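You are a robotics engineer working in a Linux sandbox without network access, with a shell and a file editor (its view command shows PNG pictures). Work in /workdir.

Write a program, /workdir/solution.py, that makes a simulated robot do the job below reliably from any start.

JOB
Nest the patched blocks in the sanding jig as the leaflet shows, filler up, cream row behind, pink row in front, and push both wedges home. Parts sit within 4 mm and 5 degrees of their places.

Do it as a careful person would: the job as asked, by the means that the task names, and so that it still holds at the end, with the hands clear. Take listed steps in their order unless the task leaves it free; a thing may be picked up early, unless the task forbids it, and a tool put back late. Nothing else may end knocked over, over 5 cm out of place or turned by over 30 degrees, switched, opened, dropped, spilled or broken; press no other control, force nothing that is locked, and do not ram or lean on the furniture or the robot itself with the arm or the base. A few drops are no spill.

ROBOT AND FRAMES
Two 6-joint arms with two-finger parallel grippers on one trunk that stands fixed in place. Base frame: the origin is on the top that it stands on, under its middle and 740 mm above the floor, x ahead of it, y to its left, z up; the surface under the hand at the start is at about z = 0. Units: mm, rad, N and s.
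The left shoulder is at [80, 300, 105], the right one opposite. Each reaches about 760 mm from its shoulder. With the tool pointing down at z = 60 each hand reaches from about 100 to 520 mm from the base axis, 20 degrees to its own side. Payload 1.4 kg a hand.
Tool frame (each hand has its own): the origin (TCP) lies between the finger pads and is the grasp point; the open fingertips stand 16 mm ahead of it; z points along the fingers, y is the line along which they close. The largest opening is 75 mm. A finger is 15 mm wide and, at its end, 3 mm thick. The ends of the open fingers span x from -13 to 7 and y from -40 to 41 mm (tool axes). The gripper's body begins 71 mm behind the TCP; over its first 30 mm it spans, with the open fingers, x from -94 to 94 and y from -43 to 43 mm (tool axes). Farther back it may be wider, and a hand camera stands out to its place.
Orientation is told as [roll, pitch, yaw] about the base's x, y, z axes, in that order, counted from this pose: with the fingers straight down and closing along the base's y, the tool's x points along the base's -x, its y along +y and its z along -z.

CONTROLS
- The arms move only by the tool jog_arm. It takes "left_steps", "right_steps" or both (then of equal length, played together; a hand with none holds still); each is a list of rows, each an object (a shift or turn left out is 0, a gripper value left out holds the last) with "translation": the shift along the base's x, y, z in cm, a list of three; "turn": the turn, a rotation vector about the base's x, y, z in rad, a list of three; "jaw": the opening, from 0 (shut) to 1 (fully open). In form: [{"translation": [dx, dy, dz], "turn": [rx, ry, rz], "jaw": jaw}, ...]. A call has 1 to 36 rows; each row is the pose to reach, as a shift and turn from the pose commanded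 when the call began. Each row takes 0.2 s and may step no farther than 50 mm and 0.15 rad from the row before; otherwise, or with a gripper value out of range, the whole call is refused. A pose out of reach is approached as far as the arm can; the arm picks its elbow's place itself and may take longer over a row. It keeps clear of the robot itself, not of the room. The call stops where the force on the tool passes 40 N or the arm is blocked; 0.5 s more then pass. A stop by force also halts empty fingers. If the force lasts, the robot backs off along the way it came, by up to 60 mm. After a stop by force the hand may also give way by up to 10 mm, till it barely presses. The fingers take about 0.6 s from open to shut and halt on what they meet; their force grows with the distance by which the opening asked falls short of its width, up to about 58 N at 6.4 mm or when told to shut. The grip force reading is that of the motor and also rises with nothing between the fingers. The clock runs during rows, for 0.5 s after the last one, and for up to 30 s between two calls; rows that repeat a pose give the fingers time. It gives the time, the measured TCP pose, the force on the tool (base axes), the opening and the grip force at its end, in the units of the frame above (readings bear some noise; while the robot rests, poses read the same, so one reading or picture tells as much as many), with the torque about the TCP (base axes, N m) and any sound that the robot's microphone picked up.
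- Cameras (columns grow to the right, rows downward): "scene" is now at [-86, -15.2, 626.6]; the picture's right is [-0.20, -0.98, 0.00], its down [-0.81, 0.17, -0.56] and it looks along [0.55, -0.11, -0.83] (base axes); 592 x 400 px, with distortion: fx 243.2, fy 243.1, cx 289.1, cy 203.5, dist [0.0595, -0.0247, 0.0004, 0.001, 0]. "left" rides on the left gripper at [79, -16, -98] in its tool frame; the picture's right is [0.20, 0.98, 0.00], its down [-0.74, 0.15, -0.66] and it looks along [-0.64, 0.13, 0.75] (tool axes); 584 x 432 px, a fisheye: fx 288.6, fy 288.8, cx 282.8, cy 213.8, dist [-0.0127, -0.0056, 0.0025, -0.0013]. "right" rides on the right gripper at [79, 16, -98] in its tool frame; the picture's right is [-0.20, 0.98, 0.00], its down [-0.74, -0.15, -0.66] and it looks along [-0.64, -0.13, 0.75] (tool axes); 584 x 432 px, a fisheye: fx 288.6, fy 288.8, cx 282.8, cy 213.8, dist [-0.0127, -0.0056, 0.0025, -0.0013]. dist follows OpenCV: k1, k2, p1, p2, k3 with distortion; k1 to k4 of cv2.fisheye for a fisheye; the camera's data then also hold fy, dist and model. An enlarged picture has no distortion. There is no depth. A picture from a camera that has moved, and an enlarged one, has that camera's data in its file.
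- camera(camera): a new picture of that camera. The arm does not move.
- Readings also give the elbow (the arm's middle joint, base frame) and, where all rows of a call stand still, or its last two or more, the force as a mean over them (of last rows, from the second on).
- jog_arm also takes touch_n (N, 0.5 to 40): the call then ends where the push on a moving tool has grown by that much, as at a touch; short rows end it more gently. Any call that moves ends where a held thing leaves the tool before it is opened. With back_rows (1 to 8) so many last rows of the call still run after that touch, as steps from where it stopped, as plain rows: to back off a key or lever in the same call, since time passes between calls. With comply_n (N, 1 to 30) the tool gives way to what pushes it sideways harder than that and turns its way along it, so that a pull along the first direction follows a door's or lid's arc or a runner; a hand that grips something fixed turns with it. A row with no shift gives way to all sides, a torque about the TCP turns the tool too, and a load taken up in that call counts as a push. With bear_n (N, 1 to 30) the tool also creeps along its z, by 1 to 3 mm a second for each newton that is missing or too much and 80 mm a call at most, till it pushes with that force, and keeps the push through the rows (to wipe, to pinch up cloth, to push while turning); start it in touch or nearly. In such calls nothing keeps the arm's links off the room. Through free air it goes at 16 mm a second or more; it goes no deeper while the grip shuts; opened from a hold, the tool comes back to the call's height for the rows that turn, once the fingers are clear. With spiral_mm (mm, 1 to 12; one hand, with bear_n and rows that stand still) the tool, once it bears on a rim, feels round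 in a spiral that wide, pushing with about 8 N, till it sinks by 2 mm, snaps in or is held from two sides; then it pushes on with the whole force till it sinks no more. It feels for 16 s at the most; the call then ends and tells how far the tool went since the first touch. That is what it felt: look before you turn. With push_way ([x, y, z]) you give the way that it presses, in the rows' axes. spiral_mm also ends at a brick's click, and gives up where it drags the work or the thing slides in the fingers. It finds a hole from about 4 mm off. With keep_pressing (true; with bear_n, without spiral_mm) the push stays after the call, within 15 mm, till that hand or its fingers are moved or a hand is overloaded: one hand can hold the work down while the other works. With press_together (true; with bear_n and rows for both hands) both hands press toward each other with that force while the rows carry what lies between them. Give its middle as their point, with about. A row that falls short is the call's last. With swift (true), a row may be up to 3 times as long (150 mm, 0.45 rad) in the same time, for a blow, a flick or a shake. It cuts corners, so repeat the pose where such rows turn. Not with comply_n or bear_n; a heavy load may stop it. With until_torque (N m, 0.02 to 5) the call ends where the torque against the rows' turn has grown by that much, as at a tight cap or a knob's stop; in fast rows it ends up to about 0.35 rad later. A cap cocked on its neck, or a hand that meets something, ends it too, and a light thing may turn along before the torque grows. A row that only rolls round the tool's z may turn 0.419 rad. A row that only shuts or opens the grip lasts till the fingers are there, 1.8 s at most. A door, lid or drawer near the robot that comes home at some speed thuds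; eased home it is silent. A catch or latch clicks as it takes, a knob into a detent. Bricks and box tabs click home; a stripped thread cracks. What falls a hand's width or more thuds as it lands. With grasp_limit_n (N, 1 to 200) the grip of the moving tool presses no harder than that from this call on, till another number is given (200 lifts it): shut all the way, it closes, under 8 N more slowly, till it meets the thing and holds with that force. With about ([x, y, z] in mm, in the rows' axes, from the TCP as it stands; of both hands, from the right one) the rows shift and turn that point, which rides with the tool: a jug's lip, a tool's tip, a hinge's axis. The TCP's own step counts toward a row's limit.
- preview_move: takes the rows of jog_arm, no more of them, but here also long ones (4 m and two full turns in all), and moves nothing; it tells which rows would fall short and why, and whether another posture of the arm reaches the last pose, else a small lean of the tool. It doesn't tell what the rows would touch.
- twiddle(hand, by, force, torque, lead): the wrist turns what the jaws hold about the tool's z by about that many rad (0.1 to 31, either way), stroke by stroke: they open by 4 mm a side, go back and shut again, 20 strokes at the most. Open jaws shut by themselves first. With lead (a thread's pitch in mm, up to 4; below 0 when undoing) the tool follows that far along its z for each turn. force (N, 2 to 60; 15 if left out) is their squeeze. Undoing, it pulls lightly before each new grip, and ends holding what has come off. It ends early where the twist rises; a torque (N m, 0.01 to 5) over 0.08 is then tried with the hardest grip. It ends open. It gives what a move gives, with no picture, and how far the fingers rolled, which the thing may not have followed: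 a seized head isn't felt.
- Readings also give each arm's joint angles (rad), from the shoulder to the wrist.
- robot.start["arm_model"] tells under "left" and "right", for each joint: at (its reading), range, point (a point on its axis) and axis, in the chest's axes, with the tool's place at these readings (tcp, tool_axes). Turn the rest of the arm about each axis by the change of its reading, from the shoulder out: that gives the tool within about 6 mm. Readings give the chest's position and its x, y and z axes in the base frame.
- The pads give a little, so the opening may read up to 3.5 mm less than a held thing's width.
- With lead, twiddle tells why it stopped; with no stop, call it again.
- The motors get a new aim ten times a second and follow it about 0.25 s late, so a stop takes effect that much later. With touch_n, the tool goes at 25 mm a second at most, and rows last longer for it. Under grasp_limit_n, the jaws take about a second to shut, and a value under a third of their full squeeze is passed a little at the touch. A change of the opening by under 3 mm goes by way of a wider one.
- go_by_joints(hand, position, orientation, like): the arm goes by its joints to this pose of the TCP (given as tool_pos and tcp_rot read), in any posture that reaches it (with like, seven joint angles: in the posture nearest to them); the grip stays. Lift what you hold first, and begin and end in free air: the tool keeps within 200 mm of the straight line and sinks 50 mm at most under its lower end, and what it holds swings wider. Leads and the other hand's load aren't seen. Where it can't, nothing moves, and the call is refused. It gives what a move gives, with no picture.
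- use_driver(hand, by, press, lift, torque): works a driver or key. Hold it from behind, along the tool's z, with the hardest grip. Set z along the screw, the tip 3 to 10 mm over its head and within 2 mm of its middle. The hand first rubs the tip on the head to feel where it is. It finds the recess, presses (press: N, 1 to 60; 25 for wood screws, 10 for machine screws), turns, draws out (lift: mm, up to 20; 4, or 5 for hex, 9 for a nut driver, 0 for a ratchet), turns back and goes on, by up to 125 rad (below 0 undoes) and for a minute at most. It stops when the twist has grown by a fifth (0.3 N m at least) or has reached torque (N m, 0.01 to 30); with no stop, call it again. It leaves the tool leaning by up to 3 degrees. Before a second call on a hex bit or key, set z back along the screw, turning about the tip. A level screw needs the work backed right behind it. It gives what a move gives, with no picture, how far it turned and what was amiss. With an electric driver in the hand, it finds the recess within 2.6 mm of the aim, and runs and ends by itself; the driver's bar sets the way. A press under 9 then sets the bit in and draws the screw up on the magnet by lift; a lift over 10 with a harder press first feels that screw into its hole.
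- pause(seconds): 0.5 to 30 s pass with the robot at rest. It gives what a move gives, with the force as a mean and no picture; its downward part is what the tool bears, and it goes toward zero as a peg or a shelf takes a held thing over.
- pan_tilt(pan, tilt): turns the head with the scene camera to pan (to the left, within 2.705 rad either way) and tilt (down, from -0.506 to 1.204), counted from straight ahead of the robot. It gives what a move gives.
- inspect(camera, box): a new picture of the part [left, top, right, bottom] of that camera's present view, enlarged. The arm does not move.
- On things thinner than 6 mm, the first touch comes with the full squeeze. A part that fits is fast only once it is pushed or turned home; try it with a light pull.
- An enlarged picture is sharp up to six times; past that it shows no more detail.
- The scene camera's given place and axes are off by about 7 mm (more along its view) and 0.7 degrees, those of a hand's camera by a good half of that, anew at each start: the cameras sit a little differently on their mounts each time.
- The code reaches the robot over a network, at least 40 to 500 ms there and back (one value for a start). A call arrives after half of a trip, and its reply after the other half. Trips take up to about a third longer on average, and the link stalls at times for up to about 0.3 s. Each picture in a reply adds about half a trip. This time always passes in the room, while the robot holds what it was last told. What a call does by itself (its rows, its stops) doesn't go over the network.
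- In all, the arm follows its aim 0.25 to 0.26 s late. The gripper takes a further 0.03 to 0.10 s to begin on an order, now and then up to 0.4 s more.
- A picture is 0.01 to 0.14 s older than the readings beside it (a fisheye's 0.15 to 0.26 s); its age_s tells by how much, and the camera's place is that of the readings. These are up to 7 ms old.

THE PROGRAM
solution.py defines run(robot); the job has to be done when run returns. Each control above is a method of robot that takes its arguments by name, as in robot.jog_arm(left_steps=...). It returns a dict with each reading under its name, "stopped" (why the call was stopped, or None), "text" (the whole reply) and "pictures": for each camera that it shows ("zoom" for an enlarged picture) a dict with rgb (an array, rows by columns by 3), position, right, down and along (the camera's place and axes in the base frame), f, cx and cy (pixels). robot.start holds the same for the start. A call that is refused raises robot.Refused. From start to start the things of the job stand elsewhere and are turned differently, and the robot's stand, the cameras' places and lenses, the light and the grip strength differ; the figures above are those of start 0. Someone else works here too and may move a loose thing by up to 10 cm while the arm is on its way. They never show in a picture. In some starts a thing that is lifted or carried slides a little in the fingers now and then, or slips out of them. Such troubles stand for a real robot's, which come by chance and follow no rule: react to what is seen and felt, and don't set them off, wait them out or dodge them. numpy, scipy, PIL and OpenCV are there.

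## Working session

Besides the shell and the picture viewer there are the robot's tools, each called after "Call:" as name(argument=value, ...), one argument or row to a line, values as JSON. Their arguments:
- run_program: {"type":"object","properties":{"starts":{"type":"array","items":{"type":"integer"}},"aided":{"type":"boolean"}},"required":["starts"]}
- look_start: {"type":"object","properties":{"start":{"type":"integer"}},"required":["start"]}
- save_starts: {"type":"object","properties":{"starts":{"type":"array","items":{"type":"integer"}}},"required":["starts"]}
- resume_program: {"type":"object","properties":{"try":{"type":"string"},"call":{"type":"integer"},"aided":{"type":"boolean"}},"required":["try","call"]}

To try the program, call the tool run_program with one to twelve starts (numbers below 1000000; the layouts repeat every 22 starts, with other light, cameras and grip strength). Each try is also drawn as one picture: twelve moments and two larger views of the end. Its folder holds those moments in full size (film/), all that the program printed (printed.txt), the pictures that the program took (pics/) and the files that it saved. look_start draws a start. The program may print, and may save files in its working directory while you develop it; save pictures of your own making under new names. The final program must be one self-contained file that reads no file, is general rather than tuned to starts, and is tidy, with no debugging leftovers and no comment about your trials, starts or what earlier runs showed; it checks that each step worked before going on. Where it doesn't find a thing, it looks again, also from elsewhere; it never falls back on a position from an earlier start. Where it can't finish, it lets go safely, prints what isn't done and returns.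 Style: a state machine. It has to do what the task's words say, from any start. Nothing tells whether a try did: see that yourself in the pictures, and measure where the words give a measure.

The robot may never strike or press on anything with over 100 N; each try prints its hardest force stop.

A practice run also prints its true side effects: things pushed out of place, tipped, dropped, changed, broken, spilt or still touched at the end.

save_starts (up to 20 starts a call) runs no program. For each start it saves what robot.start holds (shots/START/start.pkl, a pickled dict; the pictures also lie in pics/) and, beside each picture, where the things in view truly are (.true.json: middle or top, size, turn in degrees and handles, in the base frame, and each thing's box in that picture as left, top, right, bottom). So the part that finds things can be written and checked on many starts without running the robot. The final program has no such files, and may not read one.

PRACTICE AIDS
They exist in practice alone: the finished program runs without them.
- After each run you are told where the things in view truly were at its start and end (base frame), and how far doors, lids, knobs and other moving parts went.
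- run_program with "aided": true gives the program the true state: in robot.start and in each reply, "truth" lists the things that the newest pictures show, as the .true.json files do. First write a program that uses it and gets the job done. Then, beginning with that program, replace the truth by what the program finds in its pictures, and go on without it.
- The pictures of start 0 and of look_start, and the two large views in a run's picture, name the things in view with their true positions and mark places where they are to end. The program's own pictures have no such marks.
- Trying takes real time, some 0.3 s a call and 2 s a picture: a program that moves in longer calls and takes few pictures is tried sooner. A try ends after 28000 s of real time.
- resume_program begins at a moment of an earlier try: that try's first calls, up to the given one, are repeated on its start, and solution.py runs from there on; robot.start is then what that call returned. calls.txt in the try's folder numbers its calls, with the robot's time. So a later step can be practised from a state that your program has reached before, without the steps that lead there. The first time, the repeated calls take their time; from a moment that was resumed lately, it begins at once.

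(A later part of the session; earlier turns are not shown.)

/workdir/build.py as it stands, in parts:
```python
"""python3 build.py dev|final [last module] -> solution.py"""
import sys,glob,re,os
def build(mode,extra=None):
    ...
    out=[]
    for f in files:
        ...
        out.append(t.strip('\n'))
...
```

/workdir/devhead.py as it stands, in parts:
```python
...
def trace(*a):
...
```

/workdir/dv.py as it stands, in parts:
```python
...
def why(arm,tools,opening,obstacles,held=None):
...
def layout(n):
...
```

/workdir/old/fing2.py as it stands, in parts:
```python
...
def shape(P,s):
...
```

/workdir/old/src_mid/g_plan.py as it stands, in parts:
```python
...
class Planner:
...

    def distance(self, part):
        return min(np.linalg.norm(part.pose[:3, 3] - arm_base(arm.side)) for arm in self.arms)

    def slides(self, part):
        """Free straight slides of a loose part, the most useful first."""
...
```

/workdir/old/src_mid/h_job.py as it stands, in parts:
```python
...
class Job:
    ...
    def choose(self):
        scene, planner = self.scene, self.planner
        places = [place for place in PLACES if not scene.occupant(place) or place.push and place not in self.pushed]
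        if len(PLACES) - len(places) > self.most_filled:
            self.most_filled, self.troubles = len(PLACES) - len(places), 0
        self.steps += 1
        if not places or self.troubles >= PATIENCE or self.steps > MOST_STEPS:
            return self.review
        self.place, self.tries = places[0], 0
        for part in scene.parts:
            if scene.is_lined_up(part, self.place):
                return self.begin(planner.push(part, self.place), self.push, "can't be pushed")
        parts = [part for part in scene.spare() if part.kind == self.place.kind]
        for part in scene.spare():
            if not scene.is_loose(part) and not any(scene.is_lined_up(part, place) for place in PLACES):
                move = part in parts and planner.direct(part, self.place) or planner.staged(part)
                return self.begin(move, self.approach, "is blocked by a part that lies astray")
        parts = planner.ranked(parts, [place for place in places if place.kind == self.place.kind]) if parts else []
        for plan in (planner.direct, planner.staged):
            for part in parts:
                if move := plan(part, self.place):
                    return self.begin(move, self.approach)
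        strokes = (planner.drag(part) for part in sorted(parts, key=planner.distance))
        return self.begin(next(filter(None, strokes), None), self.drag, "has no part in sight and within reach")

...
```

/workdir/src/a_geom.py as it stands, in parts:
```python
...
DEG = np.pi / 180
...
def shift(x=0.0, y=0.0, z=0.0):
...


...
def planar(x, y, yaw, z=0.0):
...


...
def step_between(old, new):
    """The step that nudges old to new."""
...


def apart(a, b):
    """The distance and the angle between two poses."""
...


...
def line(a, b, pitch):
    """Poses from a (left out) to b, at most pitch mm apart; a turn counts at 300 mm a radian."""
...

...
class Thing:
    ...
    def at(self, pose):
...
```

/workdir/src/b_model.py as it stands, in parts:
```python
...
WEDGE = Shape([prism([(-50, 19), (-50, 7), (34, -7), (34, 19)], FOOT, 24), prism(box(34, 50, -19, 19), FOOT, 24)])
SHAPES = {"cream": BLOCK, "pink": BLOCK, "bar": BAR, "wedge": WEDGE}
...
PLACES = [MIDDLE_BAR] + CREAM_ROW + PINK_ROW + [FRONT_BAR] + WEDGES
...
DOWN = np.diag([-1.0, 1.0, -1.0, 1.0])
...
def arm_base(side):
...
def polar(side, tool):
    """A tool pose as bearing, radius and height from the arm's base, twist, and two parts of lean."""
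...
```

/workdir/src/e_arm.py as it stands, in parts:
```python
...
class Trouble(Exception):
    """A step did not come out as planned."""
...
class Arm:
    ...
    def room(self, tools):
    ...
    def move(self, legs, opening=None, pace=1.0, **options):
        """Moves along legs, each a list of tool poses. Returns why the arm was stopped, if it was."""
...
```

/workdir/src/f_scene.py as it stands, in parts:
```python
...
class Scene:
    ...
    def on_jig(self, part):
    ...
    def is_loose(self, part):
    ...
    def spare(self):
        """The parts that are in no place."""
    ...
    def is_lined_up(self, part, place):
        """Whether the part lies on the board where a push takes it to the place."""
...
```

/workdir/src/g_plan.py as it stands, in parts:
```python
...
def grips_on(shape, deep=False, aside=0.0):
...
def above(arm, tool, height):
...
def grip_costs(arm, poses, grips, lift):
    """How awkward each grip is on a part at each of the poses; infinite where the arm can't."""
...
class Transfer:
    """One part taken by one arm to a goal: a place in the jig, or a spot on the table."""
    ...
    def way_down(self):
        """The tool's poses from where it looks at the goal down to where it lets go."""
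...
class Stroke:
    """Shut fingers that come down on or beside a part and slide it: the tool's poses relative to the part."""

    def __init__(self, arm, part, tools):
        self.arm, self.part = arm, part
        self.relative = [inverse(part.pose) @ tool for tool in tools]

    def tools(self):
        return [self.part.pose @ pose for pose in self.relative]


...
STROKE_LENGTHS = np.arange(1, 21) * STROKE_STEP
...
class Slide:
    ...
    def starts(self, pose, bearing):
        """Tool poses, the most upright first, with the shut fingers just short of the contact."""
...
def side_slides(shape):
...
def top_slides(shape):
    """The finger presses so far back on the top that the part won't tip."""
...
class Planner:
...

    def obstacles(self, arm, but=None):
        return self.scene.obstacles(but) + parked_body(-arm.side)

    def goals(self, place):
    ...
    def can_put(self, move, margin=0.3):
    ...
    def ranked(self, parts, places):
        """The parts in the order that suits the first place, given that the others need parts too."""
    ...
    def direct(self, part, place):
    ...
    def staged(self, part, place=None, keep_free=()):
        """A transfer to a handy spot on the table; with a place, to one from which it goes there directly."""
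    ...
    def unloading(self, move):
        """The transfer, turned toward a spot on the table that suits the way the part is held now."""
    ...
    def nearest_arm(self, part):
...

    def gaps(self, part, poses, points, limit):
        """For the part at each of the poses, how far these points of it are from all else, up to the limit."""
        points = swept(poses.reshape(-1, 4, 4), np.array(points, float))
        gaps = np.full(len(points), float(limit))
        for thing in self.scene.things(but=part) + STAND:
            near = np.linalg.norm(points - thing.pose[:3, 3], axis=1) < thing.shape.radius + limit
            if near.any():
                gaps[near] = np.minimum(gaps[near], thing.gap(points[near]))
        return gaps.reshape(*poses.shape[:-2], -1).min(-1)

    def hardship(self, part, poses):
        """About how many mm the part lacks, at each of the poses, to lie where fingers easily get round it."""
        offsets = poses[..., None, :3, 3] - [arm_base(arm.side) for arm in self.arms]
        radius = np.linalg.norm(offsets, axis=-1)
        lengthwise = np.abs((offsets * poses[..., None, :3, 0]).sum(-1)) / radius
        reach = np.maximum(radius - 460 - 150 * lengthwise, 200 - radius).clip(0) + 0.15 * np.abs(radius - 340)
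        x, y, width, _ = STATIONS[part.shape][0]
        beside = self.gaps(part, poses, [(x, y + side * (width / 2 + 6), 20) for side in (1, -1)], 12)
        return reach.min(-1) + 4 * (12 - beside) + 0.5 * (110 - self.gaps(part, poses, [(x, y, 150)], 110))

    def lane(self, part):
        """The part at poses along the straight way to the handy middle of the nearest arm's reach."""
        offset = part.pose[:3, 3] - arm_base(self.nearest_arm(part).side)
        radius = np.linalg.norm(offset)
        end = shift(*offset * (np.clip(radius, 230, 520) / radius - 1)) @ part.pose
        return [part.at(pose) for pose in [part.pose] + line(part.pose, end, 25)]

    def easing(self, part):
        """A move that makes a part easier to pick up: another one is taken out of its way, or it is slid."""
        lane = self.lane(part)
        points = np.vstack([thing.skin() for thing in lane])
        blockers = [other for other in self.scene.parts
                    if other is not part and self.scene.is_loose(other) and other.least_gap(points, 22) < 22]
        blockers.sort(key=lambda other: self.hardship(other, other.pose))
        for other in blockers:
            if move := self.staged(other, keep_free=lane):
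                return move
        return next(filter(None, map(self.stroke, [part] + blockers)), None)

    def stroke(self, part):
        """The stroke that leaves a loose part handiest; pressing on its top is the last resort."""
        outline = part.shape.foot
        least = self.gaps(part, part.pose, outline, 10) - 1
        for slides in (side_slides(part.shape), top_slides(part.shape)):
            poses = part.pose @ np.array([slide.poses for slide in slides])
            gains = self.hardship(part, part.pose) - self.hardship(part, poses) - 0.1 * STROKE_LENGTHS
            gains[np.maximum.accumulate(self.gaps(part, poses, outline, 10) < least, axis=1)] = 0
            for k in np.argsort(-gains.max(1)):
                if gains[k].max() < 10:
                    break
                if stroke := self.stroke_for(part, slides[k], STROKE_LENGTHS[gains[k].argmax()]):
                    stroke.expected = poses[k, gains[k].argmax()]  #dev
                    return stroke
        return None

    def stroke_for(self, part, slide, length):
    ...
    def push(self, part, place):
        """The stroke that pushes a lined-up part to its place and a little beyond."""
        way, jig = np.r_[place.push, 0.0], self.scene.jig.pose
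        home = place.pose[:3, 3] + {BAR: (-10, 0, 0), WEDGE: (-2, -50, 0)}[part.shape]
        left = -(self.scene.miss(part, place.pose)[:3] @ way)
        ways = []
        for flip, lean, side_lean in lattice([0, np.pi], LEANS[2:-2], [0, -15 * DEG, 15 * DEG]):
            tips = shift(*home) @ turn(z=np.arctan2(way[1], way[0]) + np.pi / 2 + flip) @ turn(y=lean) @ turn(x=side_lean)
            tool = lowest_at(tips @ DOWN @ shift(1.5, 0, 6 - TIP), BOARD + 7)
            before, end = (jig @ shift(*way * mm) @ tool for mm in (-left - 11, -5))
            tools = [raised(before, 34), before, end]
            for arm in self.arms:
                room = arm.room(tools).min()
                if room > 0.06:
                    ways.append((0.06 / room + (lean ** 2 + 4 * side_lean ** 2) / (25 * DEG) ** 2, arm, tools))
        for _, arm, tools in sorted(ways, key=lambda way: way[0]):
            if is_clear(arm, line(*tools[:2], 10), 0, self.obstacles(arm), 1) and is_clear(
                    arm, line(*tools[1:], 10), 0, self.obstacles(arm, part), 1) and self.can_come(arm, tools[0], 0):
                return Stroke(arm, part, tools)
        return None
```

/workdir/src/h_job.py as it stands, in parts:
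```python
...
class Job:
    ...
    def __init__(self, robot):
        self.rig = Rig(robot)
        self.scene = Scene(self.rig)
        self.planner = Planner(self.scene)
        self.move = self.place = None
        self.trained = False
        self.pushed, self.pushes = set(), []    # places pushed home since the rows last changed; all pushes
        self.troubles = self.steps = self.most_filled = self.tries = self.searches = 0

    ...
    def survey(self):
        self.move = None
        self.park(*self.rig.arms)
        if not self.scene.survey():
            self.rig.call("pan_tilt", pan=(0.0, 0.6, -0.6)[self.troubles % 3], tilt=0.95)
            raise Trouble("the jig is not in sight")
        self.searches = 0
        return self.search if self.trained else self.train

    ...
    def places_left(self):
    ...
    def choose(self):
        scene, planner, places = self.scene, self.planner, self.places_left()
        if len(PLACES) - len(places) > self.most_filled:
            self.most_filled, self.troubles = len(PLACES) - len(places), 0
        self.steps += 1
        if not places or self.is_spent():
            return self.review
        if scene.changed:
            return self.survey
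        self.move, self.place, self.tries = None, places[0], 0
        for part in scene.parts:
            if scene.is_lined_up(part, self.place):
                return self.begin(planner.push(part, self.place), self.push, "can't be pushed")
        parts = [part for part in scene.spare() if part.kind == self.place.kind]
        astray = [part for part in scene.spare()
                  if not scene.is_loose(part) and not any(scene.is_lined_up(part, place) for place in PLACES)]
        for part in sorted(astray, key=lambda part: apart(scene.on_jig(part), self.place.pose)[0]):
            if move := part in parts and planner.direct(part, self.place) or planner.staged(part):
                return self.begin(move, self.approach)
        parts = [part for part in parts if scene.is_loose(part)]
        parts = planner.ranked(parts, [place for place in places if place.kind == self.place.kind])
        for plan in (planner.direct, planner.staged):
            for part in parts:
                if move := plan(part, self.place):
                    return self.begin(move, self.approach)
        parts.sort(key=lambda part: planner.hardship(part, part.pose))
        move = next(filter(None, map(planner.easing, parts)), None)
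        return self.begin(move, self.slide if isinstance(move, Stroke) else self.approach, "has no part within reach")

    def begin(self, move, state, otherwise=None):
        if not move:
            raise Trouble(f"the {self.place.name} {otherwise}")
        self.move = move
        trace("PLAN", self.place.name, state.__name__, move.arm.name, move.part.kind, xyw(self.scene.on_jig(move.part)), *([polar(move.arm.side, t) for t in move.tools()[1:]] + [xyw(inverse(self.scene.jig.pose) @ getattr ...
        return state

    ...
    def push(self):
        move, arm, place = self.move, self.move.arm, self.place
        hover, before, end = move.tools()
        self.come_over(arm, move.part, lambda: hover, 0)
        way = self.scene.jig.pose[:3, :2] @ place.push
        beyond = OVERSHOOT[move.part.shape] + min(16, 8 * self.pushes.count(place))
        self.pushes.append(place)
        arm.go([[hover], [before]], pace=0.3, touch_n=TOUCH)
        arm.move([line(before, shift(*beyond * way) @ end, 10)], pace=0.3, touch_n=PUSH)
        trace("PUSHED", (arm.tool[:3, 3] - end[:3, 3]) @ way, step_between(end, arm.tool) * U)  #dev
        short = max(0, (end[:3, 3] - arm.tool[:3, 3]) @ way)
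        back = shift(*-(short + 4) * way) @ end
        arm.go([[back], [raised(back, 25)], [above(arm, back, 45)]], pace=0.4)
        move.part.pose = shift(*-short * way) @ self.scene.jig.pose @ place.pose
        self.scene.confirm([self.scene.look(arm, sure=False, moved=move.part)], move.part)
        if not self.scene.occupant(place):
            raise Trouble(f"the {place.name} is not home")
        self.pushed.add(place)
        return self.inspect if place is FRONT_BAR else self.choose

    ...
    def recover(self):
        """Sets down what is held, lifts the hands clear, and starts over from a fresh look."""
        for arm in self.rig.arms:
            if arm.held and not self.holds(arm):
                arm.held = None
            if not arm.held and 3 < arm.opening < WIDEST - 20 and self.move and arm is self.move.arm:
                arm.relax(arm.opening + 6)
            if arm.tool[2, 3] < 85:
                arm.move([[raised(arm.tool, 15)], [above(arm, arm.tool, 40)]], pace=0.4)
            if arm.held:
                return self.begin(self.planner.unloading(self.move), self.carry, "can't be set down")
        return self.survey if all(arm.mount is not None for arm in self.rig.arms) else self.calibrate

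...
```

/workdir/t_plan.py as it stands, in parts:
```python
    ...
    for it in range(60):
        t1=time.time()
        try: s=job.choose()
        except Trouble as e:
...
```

```bash
cd /workdir && cat > /tmp/d.py <<'EOF'
import sys;sys.path.insert(0,'/workdir')
from dv import *
for n,w in(('19',(-91,-300,-69)),('16',(52,236,-64))):
    job=layout(n);sc=job.scene;pl=job.planner
    sc.parts=[Thing(p.kind,SHAPES[p.kind],sc.jig.pose@p.pose) for p in PLACES[:-1]]
    part=Thing('wedge',WEDGE,sc.jig.pose@planar(w[0],w[1],w[2]*DEG));sc.parts.append(part);place=PLACES[-1]
    print(n,'hardship',pl.hardship(part,part.pose))
    G=grips_on(WEDGE)
    for arm in job.rig.arms:
        goal=pl.goals(place)[0];c=grip_costs(arm,goal,G,39);print(arm.name,'puts',np.sort(c)[:5],'picks',np.sort(grip_costs(arm,part.pose,grips_on(WEDGE,True),22))[:5])
        for k in np.argsort(c)[:6]:
            if c[k]<9:
                m=Transfer(arm,part,G[k],goal,place);print('   ',k,polar(arm.side,m.way_down()[1]),pl.can_put(m),why(arm,line(*m.way_down(),15),m.release,pl.obstacles(arm,part)))
    print('staged free',pl.staged(part),'staged',pl.staged(part,place))
EOF
python3 /tmp/d.py
```

```text
19 hardship 38.623668315625466
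left puts [inf inf inf inf inf] picks [inf inf inf inf inf]
right puts [0.59 0.65 0.7  0.89 0.97] picks [2.02 2.1  2.22 2.32 2.65]
    6 [  0.08 480.56  49.05  -0.87   0.    -0.35] True ['room 0.26', 'finger-jig 7.3', 'finger-bar 7.1', 'finger-jig 14.0', 'self 20.0']
    7 [  0.08 481.18  48.98  -0.87   0.    -0.26] True ['room 0.17', 'finger-jig 7.3', 'finger-bar 7.4', 'finger-jig 14.0', 'self 20.0']
    5 [  0.08 479.97  48.99  -0.87   0.    -0.44] True ['room 0.32', 'finger-jig 7.3', 'finger-bar 6.6', 'finger-jig 14.0', 'self 20.0']
    4 [  0.09 479.41  48.81  -0.87   0.    -0.52] True ['room 0.38', 'finger-jig 7.3', 'finger-bar 6.0', 'finger-jig 14.0', 'camera-pink 12.3', 'camera-pink 12.3', 'self 20.0']
    49 [  0.15 466.44  48.98  -0.93   0.    -0.26] True ['room 0.25', 'finger-jig 11.7', 'finger-bar 2.3', 'finger-jig 14.0', 'self 20.0']
    48 [  0.15 465.87  49.05  -0.93   0.    -0.35] True ['room 0.31', 'finger-jig 12.0', 'finger-bar 2.3', 'self 20.0']
staged free None staged None
16 hardship 246.7683709271616
left puts [0.2  0.2  0.21 0.22 0.22] picks [inf inf inf inf inf]
    31 [ -0.87 362.63  48.     1.65   0.     0.  ] True ['room 0.36', 'finger-jig 14.0', 'finger-jig 7.3', 'finger-bar 5.9', 'self 20.0']
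    10 [ -0.86 362.41  48.    -1.5   -0.    -0.  ] True ['room 0.35', 'finger-jig 7.3', 'finger-bar 8.5', 'finger-jig 14.0', 'self 20.0']
    32 [ -0.87 362.55  48.38   1.65   0.     0.09] True ['room 0.36', 'finger-jig 14.0', 'finger-jig 7.3', 'finger-bar 5.9', 'self 20.0']
    9 [ -0.86 362.34  48.45  -1.5   -0.    -0.09] True ['room 0.35', 'finger-jig 7.3', 'finger-bar 7.9', 'finger-jig 14.0', 'self 20.0']
    30 [ -0.87 362.71  48.45   1.65   0.    -0.09] True ['room 0.34', 'finger-jig 14.0', 'finger-jig 7.3', 'finger-bar 5.9', 'self 20.0']
    11 [ -0.87 362.48  48.38  -1.5   -0.     0.09] True ['room 0.34', 'finger-jig 7.3', 'finger-bar 8.3', 'finger-jig 14.0', 'self 20.0']
right puts [0.23 0.25 0.3  0.42 0.48] picks [inf inf inf inf inf]
    29 [  0.94 396.26  48.78  -0.17   0.    -0.17] True ['room 0.45', 'finger-jig 14.0', 'finger-jig 7.3', 'finger-bar 6.5', 'self 20.0']
    30 [  0.94 397.27  48.45  -0.17   0.    -0.09] True ['room 0.32', 'finger-jig 14.0', 'finger-jig 7.3', 'finger-bar 5.9', 'self 20.0']
    28 [  0.95 395.28  48.98  -0.17   0.    -0.26] True ['room 0.54', 'finger-jig 14.0', 'finger-jig 7.3', 'finger-bar 8.0', 'self 20.0']
    27 [  0.95 394.34  49.05  -0.17   0.    -0.35] True ['room 0.60', 'finger-jig 14.0', 'finger-jig 7.3', 'finger-bar 9.0', 'self 20.0']
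    31 [  0.94 398.3   48.    -0.17   0.     0.  ] True ['room 0.18', 'finger-jig 14.0', 'finger-jig 7.3', 'finger-bar 5.9', 'self 20.0']
    26 [  0.95 393.43  48.99  -0.17   0.    -0.44] True ['room 0.66', 'finger-jig 14.0', 'finger-jig 7.3', 'finger-bar 9.3', 'self 20.0']
staged free None staged None
```

```bash
cd /workdir && cat > t_stroke.py <<'EOF'
from dv import *
def diag(job,part,top=12):
    pl=job.planner;outline=part.shape.foot;least=pl.gaps(part,part.pose,outline,10)-1;print('hard',pl.hardship(part,part.pose),'least',least)
    for slides in (side_slides(part.shape),top_slides(part.shape)):
        poses=part.pose@np.array([s.poses for s in slides]);g=pl.hardship(part,part.pose)-pl.hardship(part,poses)-0.05*STROKE_LENGTHS
        g[np.maximum.accumulate(pl.gaps(part,poses,outline,10)<least,axis=1)]=0
        print(len(slides),'slides',(g.max(1)>5).sum())
        for k in np.argsort(-g.max(1))[:top]:
            s=slides[k];L=STROKE_LENGTHS[g[k].argmax()];arm=pl.nearest_arm(part)
            st=s.starts(part.pose,polar(arm.side,part.pose@DOWN)[0]);en=shift(*(L+5)*(part.pose[:3,:3]@s.way))@st
            us=np.minimum(arm.room(st),arm.room(en))>0.04
            print(' gain %.0f'%g[k].max(),s.contact,s.way,L,'turn %.0f'%(step_between(part.pose,poses[k,g[k].argmax()])[5]/DEG),us.sum(),bool(pl.stroke_for(part,s,L)))
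            for a,b in list(zip(st[us],en[us]))[:3]: print('       ',polar(arm.side,a),why(arm,line(above(arm,a,35),a,10)+line(a,b,15),0,pl.obstacles(arm,part)))
if __name__=='__main__':
    job=layout('16');sc=job.scene
    sc.parts=[Thing(p.kind,SHAPES[p.kind],sc.jig.pose@p.pose) for p in PLACES[:-1]]
    part=Thing('wedge',WEDGE,sc.jig.pose@planar(52,236,-64*DEG));sc.parts.append(part);diag(job,part,6)
EOF
python3 t_stroke.py | cut -c1-200
```

```text
hard 246.7683709271616 least 9.0
266 slides 105
 gain 85 [-18.18  19.    24.  ] [ 0.26 -0.97  0.  ] 45.0 turn 39 24 False
        [ -0.16 703.9   31.48   1.55  -0.87  -0.  ] ['room 0.07', 'finger-jig 3.2', 'palm-jig -0.3', 'palm-bar 5.5', 'palm-pink 4.6', 'camera-jig 12.2', 'camera-bar 6.2', 'camera-cream -4.8', 'camera-
        [ -0.16 707.49  29.21  -1.59   0.87  -0.  ] ['room 0.05', 'finger-jig 12.6', 'finger-jig 1.0', 'finger-cream -0.5', 'palm-jig -2.5', 'palm-bar 3.3', 'palm-cream -7.7', 'palm-cream 4.2', 'palm-
        [ -0.17 714.17  26.53   1.57  -0.96  -0.  ] ['room 0.09', 'finger-jig -0.3', 'palm-jig -1.5', 'palm-bar 3.0', 'palm-cream 13.5', 'palm-pink 2.5', 'camera-jig 0.0', 'camera-bar 5.3', 'camera-cr
 gain 77 [50.   10.13 24.  ] [-0.87 -0.5   0.  ] 65.0 turn -38 48 False
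        [ -0.28 687.2   21.34   1.68  -0.79  -0.  ] ['room 0.09', 'finger-jig -2.9', 'finger-cream 1.9', 'finger-table 8.0', 'finger-jig 10.7', 'finger-table 10.1', 'palm-jig -3.6', 'palm-bar 3.4', 'p
        [ -0.27 678.76  28.34   1.67  -0.79  -0.  ] ['room 0.15', 'finger-jig 4.1', 'finger-cream 2.2', 'finger-jig 12.1', 'palm-jig 3.4', 'palm-bar 5.7', 'palm-cream -4.1', 'palm-pink 7.9', 'camera-b
        [ -0.27 675.17  32.34   1.66  -0.79  -0.  ] ['room 0.17', 'finger-jig 5.4', 'finger-cream 2.3', 'finger-jig 12.6', 'palm-jig 7.4', 'palm-bar 3.6', 'palm-cream -6.5', 'palm-pink 3.4', 'camera-c
 gain 76 [ 34.   -12.67  24.  ] [1. 0. 0.] 100.0 turn 31 57 False
        [ -0.2  664.28  22.1    1.6   -0.7   -0.  ] ['room 0.10', 'finger-jig 1.9', 'finger-cream 0.5', 'finger-table 8.0', 'finger-jig 10.8', 'finger-table 9.9', 'palm-jig 3.9', 'palm-bar 3.7', 'palm
        [ -0.2  658.63  29.1    1.6   -0.7   -0.  ] ['room 0.13', 'finger-jig 5.7', 'finger-cream 1.0', 'finger-jig 13.2', 'palm-jig 10.9', 'palm-bar 4.9', 'palm-cream -6.1', 'palm-cream 8.0', 'palm-c
        [ -0.2  656.17  33.1    1.6   -0.7   -0.  ] ['room 0.14', 'finger-jig 7.4', 'finger-cream 1.6', 'finger-jig 12.7', 'palm-bar 8.9', 'palm-cream -2.1', 'palm-cream 12.0', 'palm-cream 12.0', 'pal
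 gain 75 [-13.09  19.    24.  ] [ 0. -1.  0.] 40.0 turn 36 25 False
        [ -0.16 702.99  31.48   1.56  -0.87  -0.  ] ['room 0.08', 'finger-jig 9.4', 'palm-jig -0.3', 'palm-bar 5.5', 'palm-pink 6.3', 'camera-jig 12.2', 'camera-bar 7.5', 'camera-cream -4.2', 'camera-
        [ -0.16 706.58  29.21  -1.58   0.87  -0.  ] ['room 0.06', 'finger-jig 1.0', 'finger-cream 1.3', 'palm-jig -2.5', 'palm-bar 4.1', 'palm-cream -7.7', 'palm-cream 10.0', 'palm-pink 4.0', 'camera-
        [ -0.17 713.31  26.53   1.57  -0.96  -0.  ] ['room 0.10', 'finger-jig 4.5', 'palm-jig -1.5', 'palm-bar 3.0', 'palm-pink 2.5', 'camera-jig 0.0', 'camera-bar 5.3', 'camera-cream -5.7', 'camera-c
 gain 75 [ 34.   -12.67  24.  ] [0.97 0.26 0.  ] 100.0 turn 42 45 False
        [ -0.2  656.17  33.1    1.6   -0.7   -0.  ] ['room 0.06', 'finger-jig 7.7', 'finger-cream 3.2', 'palm-bar 8.9', 'palm-cream -2.1', 'palm-pink 13.5', 'camera-cream 10.9', 'self 20.0']
        [ -0.2  665.73  21.34   1.6   -0.79  -0.  ] ['room 0.16', 'finger-jig -2.9', 'finger-cream 3.9', 'finger-table 8.0', 'finger-table 10.1', 'palm-jig -3.6', 'palm-bar 5.6', 'palm-cream -7.1', 'p
        [ -0.2  659.04  28.34   1.6   -0.79  -0.  ] ['room 0.20', 'finger-jig 4.1', 'finger-cream 1.9', 'finger-jig 13.7', 'palm-jig 3.4', 'palm-bar 9.2', 'palm-cream -3.6', 'palm-cream 12.6', 'palm-p
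 gain 73 [50.    5.07 24.  ] [-0.87 -0.5   0.  ] 55.0 turn -36 53 False
        [ -0.27 674.22  29.1    1.67  -0.7   -0.  ] ['room 0.07', 'finger-jig 4.5', 'finger-cream 2.7', 'finger-jig 10.2', 'palm-jig 10.9', 'palm-bar 4.9', 'palm-cream -3.9', 'palm-pink 8.0', 'camera-
        [ -0.26 670.97  33.1    1.66  -0.7   -0.  ] ['room 0.09', 'finger-jig 7.4', 'finger-cream 3.2', 'finger-jig 11.3', 'palm-bar 8.9', 'palm-cream -2.1', 'palm-pink 12.0', 'camera-cream 10.9', 'se
        [ -0.28 682.14  21.34   1.68  -0.79  -0.  ] ['room 0.14', 'finger-jig -2.9', 'finger-cream 0.1', 'finger-table 8.0', 'finger-jig 10.4', 'finger-table 10.1', 'palm-jig -3.6', 'palm-bar 3.4', 'p
150 slides 66
 gain 28 [-34.  12.  24.] [ 0.97 -0.26  0.  ] 100.0 turn 0 15 False
        [ -0.13 689.51  31.24  -1.61   0.79  -0.  ] ['room 0.07', 'finger-jig 7.0', 'finger-cream 3.6', 'palm-jig 6.3', 'palm-bar 13.3', 'palm-cream -10.7', 'palm-cream 6.9', 'palm-cream 11.9', 'camer
        [ -0.12 688.77  32.48   1.52  -0.87  -0.  ] ['room 0.14', 'finger-jig 4.2', 'finger-bar 12.8', 'finger-cream -3.5', 'finger-jig 11.8', 'finger-cream 11.8', 'palm-jig 0.7', 'palm-bar -3.1', 'pa
        [ -0.13 688.6   30.21  -1.61   0.87  -0.  ] ['room 0.18', 'finger-jig 2.0', 'finger-cream 0.4', 'palm-jig -1.5', 'palm-bar 4.7', 'palm-cream -11.2', 'palm-cream 4.8', 'palm-cream 5.0', 'palm-p
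 gain 28 [-25.   9.  24.] [ 0.97 -0.26  0.  ] 100.0 turn 0 16 False
        [ -0.13 684.91  33.34   1.53  -0.79  -0.  ] ['room 0.07', 'finger-jig 8.0', 'finger-cream -2.0', 'finger-jig 11.8', 'finger-cream 13.6', 'palm-jig 8.4', 'palm-bar 2.4', 'palm-cream -8.6', 'pal
        [ -0.14 684.75  31.24  -1.6    0.79  -0.  ] ['room 0.12', 'finger-jig 7.0', 'finger-cream 3.6', 'palm-jig 6.3', 'palm-bar 13.3', 'palm-cream -9.6', 'palm-cream 2.9', 'palm-cream 7.6', 'camera-
        [ -0.13 683.96  32.48   1.53  -0.87  -0.  ] ['room 0.18', 'finger-jig 4.2', 'finger-bar 11.6', 'finger-cream -4.1', 'finger-jig 10.8', 'finger-cream 8.7', 'palm-jig 0.7', 'palm-bar -1.8', 'pal
 gain 28 [-22.  12.  24.] [ 0.97 -0.26  0.  ] 100.0 turn 0 16 False
        [ -0.14 687.25  33.34   1.54  -0.79  -0.  ] ['room 0.05', 'finger-jig 8.0', 'finger-cream -1.2', 'finger-jig 13.6', 'palm-jig 8.4', 'palm-bar 2.4', 'palm-cream -8.6', 'palm-cream 5.7', 'palm-p
        [ -0.15 687.11  31.24  -1.6    0.79  -0.  ] ['room 0.09', 'finger-jig 7.0', 'finger-cream 4.6', 'palm-jig 6.3', 'palm-bar 13.3', 'palm-cream -8.1', 'palm-cream 6.0', 'palm-cream 6.9', 'camera-
        [ -0.14 686.3   32.48   1.54  -0.87  -0.  ] ['room 0.17', 'finger-jig 4.2', 'finger-bar 13.7', 'finger-cream -3.5', 'finger-jig 11.8', 'finger-cream 11.8', 'palm-jig 0.7', 'palm-bar -0.9', 'pa
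 gain 28 [-16.   9.  24.] [ 0.97 -0.26  0.  ] 100.0 turn 0 16 False
        [ -0.15 683.14  33.34   1.55  -0.79  -0.  ] ['room 0.10', 'finger-jig 8.0', 'finger-cream -1.8', 'finger-jig 13.6', 'finger-cream 11.9', 'palm-jig 8.4', 'palm-bar 2.4', 'palm-cream -8.6', 'pal
        [ -0.15 683.04  31.24  -1.59   0.79  -0.  ] ['room 0.12', 'finger-jig 7.0', 'finger-cream 4.6', 'palm-jig 6.3', 'palm-bar 13.3', 'palm-cream -8.2', 'palm-cream 2.3', 'palm-cream 6.9', 'camera-
        [ -0.15 682.19  32.48   1.55  -0.87  -0.  ] ['room 0.20', 'finger-jig 4.2', 'finger-bar 13.0', 'finger-cream -5.3', 'finger-jig 11.8', 'finger-cream 8.7', 'palm-jig 0.7', 'palm-bar -5.3', 'pal
 gain 28 [-13.  12.  24.] [ 0.97 -0.26  0.  ] 100.0 turn 0 16 False
        [ -0.15 685.52  33.34   1.55  -0.79  -0.  ] ['room 0.08', 'finger-jig 9.1', 'finger-cream -1.1', 'palm-jig 8.4', 'palm-bar 2.4', 'palm-cream -8.6', 'palm-cream 4.4', 'palm-pink 4.4', 'camera-c
        [ -0.16 685.45  31.24  -1.58   0.79  -0.  ] ['room 0.10', 'finger-jig 7.0', 'finger-cream 6.1', 'palm-jig 6.3', 'palm-bar 13.3', 'palm-cream -6.7', 'palm-cream 3.0', 'palm-cream 10.9', 'camera
        [ -0.15 684.58  32.48   1.55  -0.87  -0.  ] ['room 0.19', 'finger-jig 4.2', 'finger-cream -4.6', 'finger-jig 13.6', 'finger-cream 11.8', 'palm-jig 0.7', 'palm-bar -4.2', 'palm-cream -11.7', 'p
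 gain 28 [-1.  6. 24.] [ 0.97 -0.26  0.  ] 100.0 turn 0 16 False
        [ -0.17 677.49  33.34   1.57  -0.79  -0.  ] ['room 0.11', 'finger-jig 8.0', 'finger-cream -4.0', 'finger-jig 13.6', 'finger-cream 12.4', 'palm-jig 8.4', 'palm-bar 2.4', 'palm-cream -8.6', 'pal
        [ -0.17 677.49  31.24  -1.57   0.79  -0.  ] ['room 0.11', 'finger-jig 7.0', 'finger-cream 5.7', 'palm-jig 6.3', 'palm-bar 13.3', 'palm-cream -8.5', 'palm-cream 2.3', 'palm-cream 3.2', 'camera-
        [ -0.17 676.55  32.48   1.57  -0.87  -0.  ] ['room 0.24', 'finger-jig 4.2', 'finger-bar 13.7', 'finger-cream -6.6', 'finger-jig 11.8', 'finger-cream 10.1', 'palm-jig 0.7', 'palm-bar -5.3', 'pa
```

```bash
cd /workdir && python3 - <<'EOF'
p='src/g_plan.py';t=open(p).read()
t=t.replace("+ 0.15 * np.abs(radius - 340)","+ 0.2 * np.abs(radius - 340)")
t=t.replace("- 0.1 * STROKE_LENGTHS","- 0.05 * STROKE_LENGTHS").replace("if gains[k].max() < 10:","if gains[k].max() < 6:")
t=t.replace('''    def gaps(self, part, poses''','''    def distance(self, part):
        return np.linalg.norm(part.pose[:3, 3] - arm_base(self.nearest_arm(part).side))

    def gaps(self, part, poses''')
a=t.index('    def lane(self, part):');b=t.index('    def easing(')
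t=t[:a]+'''    def lane(self, part):
        """The part at poses along the straight way into the nearest arm's easy reach."""
        offset, radius = part.pose[:3, 3] - arm_base(self.nearest_arm(part).side), self.distance(part)
        end = shift(*offset * (np.clip(radius, 230, 520) / radius - 1)) @ part.pose
        return [part.at(pose) for pose in [part.pose] + line(part.pose, end, 25)]

    def gathering(self, places):
        """A move that fetches a far part while the jig is still low enough to reach over."""
        far = [part for part in self.scene.parts if self.scene.is_loose(part) and self.distance(part) > 570]
        lanes = {part: self.lane(part) for part in far}
        for part in sorted(far, key=self.distance):
            place = next((place for place in places[::-1] if place.kind == part.kind), None)
            keep_free = [thing for other in far if other is not part for thing in lanes[other]]
            if move := self.staged(part, place, keep_free) or self.staged(part, None, keep_free) or self.easing(part):
                return move
        return None

'''+t[b:]
open(p,'w').write(t)
p='src/h_job.py';t=open(p).read()
a=t.index('        self.move, self.place, self.tries = None');b=t.index('    def begin(')
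t=t[:a]+'''        self.place, self.tries = places[0], 0
        return self.begin(self.planner.next_move(places), "can't be filled")

'''+t[b:]
t=t.replace('''    def begin(self, move, state, otherwise=None):
        if not move:
            raise Trouble(f"the {self.place.name} {otherwise}")
        self.move = move
''','''    def begin(self, move, otherwise):
        if not move:
            raise Trouble(otherwise)
        self.move = move
        if isinstance(move, Stroke):
            state = self.push if move.place else self.slide
        else:
            state = self.carry if move.arm.held else self.approach
''')
t=t.replace('''        self.place, self.tries = places[0], 0
        return self.begin(self.planner.next_move(places), "can't be filled")''','''        self.move, self.tries = None, 0
        return self.begin(self.planner.next_move(places), f"no part in sight can be brought to be the {places[0].name}")''')
t=t.replace('''        scene, planner, places = self.scene, self.planner, self.places_left()
''','''        places = self.places_left()
''').replace("        if scene.changed:","        if self.scene.changed:")
t=t.replace('trace("PLAN", self.place.name, state','trace("PLAN", move.place and move.place.name, state')
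t=t.replace("        self.move = self.place = None\n","        self.move = None\n")
t=t.replace("move, arm, place = self.move, self.move.arm, self.place","move, arm, place = self.move, self.move.arm, self.move.place")
t=t.replace('''self.begin(self.planner.unloading(self.move), self.carry, "can't be set down")''','''self.begin(self.planner.unloading(self.move), "there is no spot to set the part down")''')
open(p,'w').write(t)
p='src/g_plan.py';t=open(p).read()
t=t.replace('''    """Shut fingers that come down on or beside a part and slide it: the tool's poses relative to the part."""

    def __init__(self, arm, part, tools):
        self.arm, self.part = arm, part
''','''    """Shut fingers that come down on or beside a part and slide it: to a place in the jig, or along the table."""

    def __init__(self, arm, part, tools, place=None):
        self.arm, self.part, self.place = arm, part, place
''')
t=t.replace('''                return Stroke(arm, part, tools)
''','''                return Stroke(arm, part, tools, place)
''')
t=t.replace('''    def obstacles(self, arm, but=None):''','''    def next_move(self, places):
        """The move that comes next on the way to filling the first of the places that are left."""
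        scene, place = self.scene, places[0]
        for part in scene.parts:
            if scene.is_lined_up(part, place) and (move := self.push(part, place)):
                return move
        astray = [part for part in scene.spare() if not scene.is_loose(part)
                  and not any(scene.is_lined_up(part, later) for later in places[1:])]
        for part in sorted(astray, key=lambda part: apart(scene.on_jig(part), place.pose)[0]):
            if move := part.kind == place.kind and self.direct(part, place) or self.staged(part):
                return move
        if len(places) > len(PLACES) - 3 and (move := self.gathering(places)):
            return move
        parts = [part for part in scene.parts if part.kind == place.kind and scene.is_loose(part)]
        parts = self.ranked(parts, [later for later in places if later.kind == place.kind])
        for plan, part in product((self.direct, self.staged), parts):
            if move := plan(part, place):
                return move
        parts.sort(key=lambda part: self.hardship(part, part.pose))
        return next(filter(None, map(self.easing, parts)), None)

    def obstacles(self, arm, but=None):''')
open(p,'w').write(t)
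p='t_plan.py';t=open(p).read()
t=t.replace("        t1=time.time()\n","        t1=time.time();job.place=(job.places_left()+[None])[0]\n")
open(p,'w').write(t)
EOF
(timeout 570 python3 t_plan.py 19 15 > /tmp/p1.txt 2>&1 &  timeout 570 python3 t_plan.py 16 0 7 5 > /tmp/p2.txt 2>&1; wait); cat /tmp/p1.txt /tmp/p2.txt
```

```text
19 96 25 SpR-10 SpR-40 ScR-20 SLIDEp(627>583,turn11,len69,lean40,z14) SpR-35 SLIDEw(673>611,turn42,len89,lean50,z18) SLIDEw(611>542,turn-19,len104,lean40,z14) SwR-35 SLIDEc(718>677,turn44,len69,lean65,z26) ScR-5 SLIDEc(677>586,turn-31,len105,lean50,z26) ScR-35 bR10 cL-10 ScL0 cL-15 ScR0 cR35 cR30 ScR-10 cR30 ScR0 cL-25 pR10 pR10 pR0 pL-15 pR0 SLIDEp(212>232,turn0,len80,lean10,z26) pR10 bR0 pushr wL-35 pushr wR-15 pushr
15 61 8 SpL-45 SLIDEp(583>493,turn64,len104,lean29,z15) SLIDEc(595>554,turn-24,len55,lean30,z14) SpL10 SLIDEc(673>587,turn22,len95,lean50,z26) ScL-40 ScL-30 SLIDEw(703>717,turn-36,len55,lean45,z18) SLIDEw(717>622,turn5,len100,lean45,z18) SLIDEw(622>557,turn10,len105,lean30,z18) SwL-25 SLIDEp(724>668,turn-23,len65,lean70,z26) SLIDEp(668>587,turn-44,len94,lean50,z22) ScL-10 SpL-35 bL5 cL25 cL-40 cR-10 cR-20 cL-35 cL-35 pR-10 pL0 pL-30 pL10 pL5 pL5 bL-5~5 pushl wL-15 pushl SwR0 wR-5 pushl
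16 112 18 ScL-15 SLIDEp(618>527,turn64,len105,lean40,z15) SpL-30 SLIDEc(629>579,turn-32,len65,lean40,z15) ScL-35 SLIDEw(680>652,turn30,len104,lean40,z18) SLIDEw(652>617,turn35,len104,lean40,z19) SLIDEw(617>612,turn42,len90,lean29,z15) SpL-10 SpL15 SLIDEc(705>632,turn-34,len85,lean60,z25) SLIDEc(632>580,turn-20,len69,lean40,z14) SLIDEc(580>496,turn-40,len94,lean30,z14) ScL10 SLIDEp(775>774,turn11,len14,lean70,z25) SLIDEp(774>773,turn19,len20,lean70,z25) SLIDEp(773>679,turn0,len104,lean70,z26) SLIDEp(679>588,turn29,len104,lean50,z25) SpL-35 bL10 cL35 cL25 cR-10 cR-20 ScL-5 cL25 SLIDEc(220>243,turn0,len75,lean0,z27) ScL0 cL25 pL0 pR-20 pL-30 pL-25 pL10 pL10 bL-5 pushl wR-30 pushl SLIDEw(565>500,turn0,len70,lean29,z19) SwR-20 wR-5 pushl
0 14 2 bR-10 cL5 cL-20 cR5 cR5 cR15 cL-25 pR5 pR-5 pL-5 pL-10 pL-15 pR-5 bR-5 pushr wR0 pushr SLIDEw(544>519,turn36,len45,lean19,z8) SwL-30 wR0 pushr
7 15 3 bR0 cR25 cR-10 cR0 cR-5 cR0 cR-5 pR-5 pR0 pL-30 pR0 pR-5 pR0 SbR-5 bR0 pushr wR-10 pushr SLIDEw(559>459,turn27,len104,lean19,z15) wR-10 pushr
5 17 3 bR-5 cL-30 cR10 cR10~5 cR-20 cR-10 ScL-5 cR5 pR0 pR-5 pL-15 pR-10 pR-20 pR0 bR0 pushr wR-20 pushr SLIDEw(526>429,turn10,len104,lean20,z7) SwL0 wR0 pushr
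```

```bash
cd /workdir && python3 build.py dev && cp -r src old/src_015 && python3 -m pyflakes solution.py 2>&1 | head
```

```text
2163 lines
python3.13: No module named pyflakes
```

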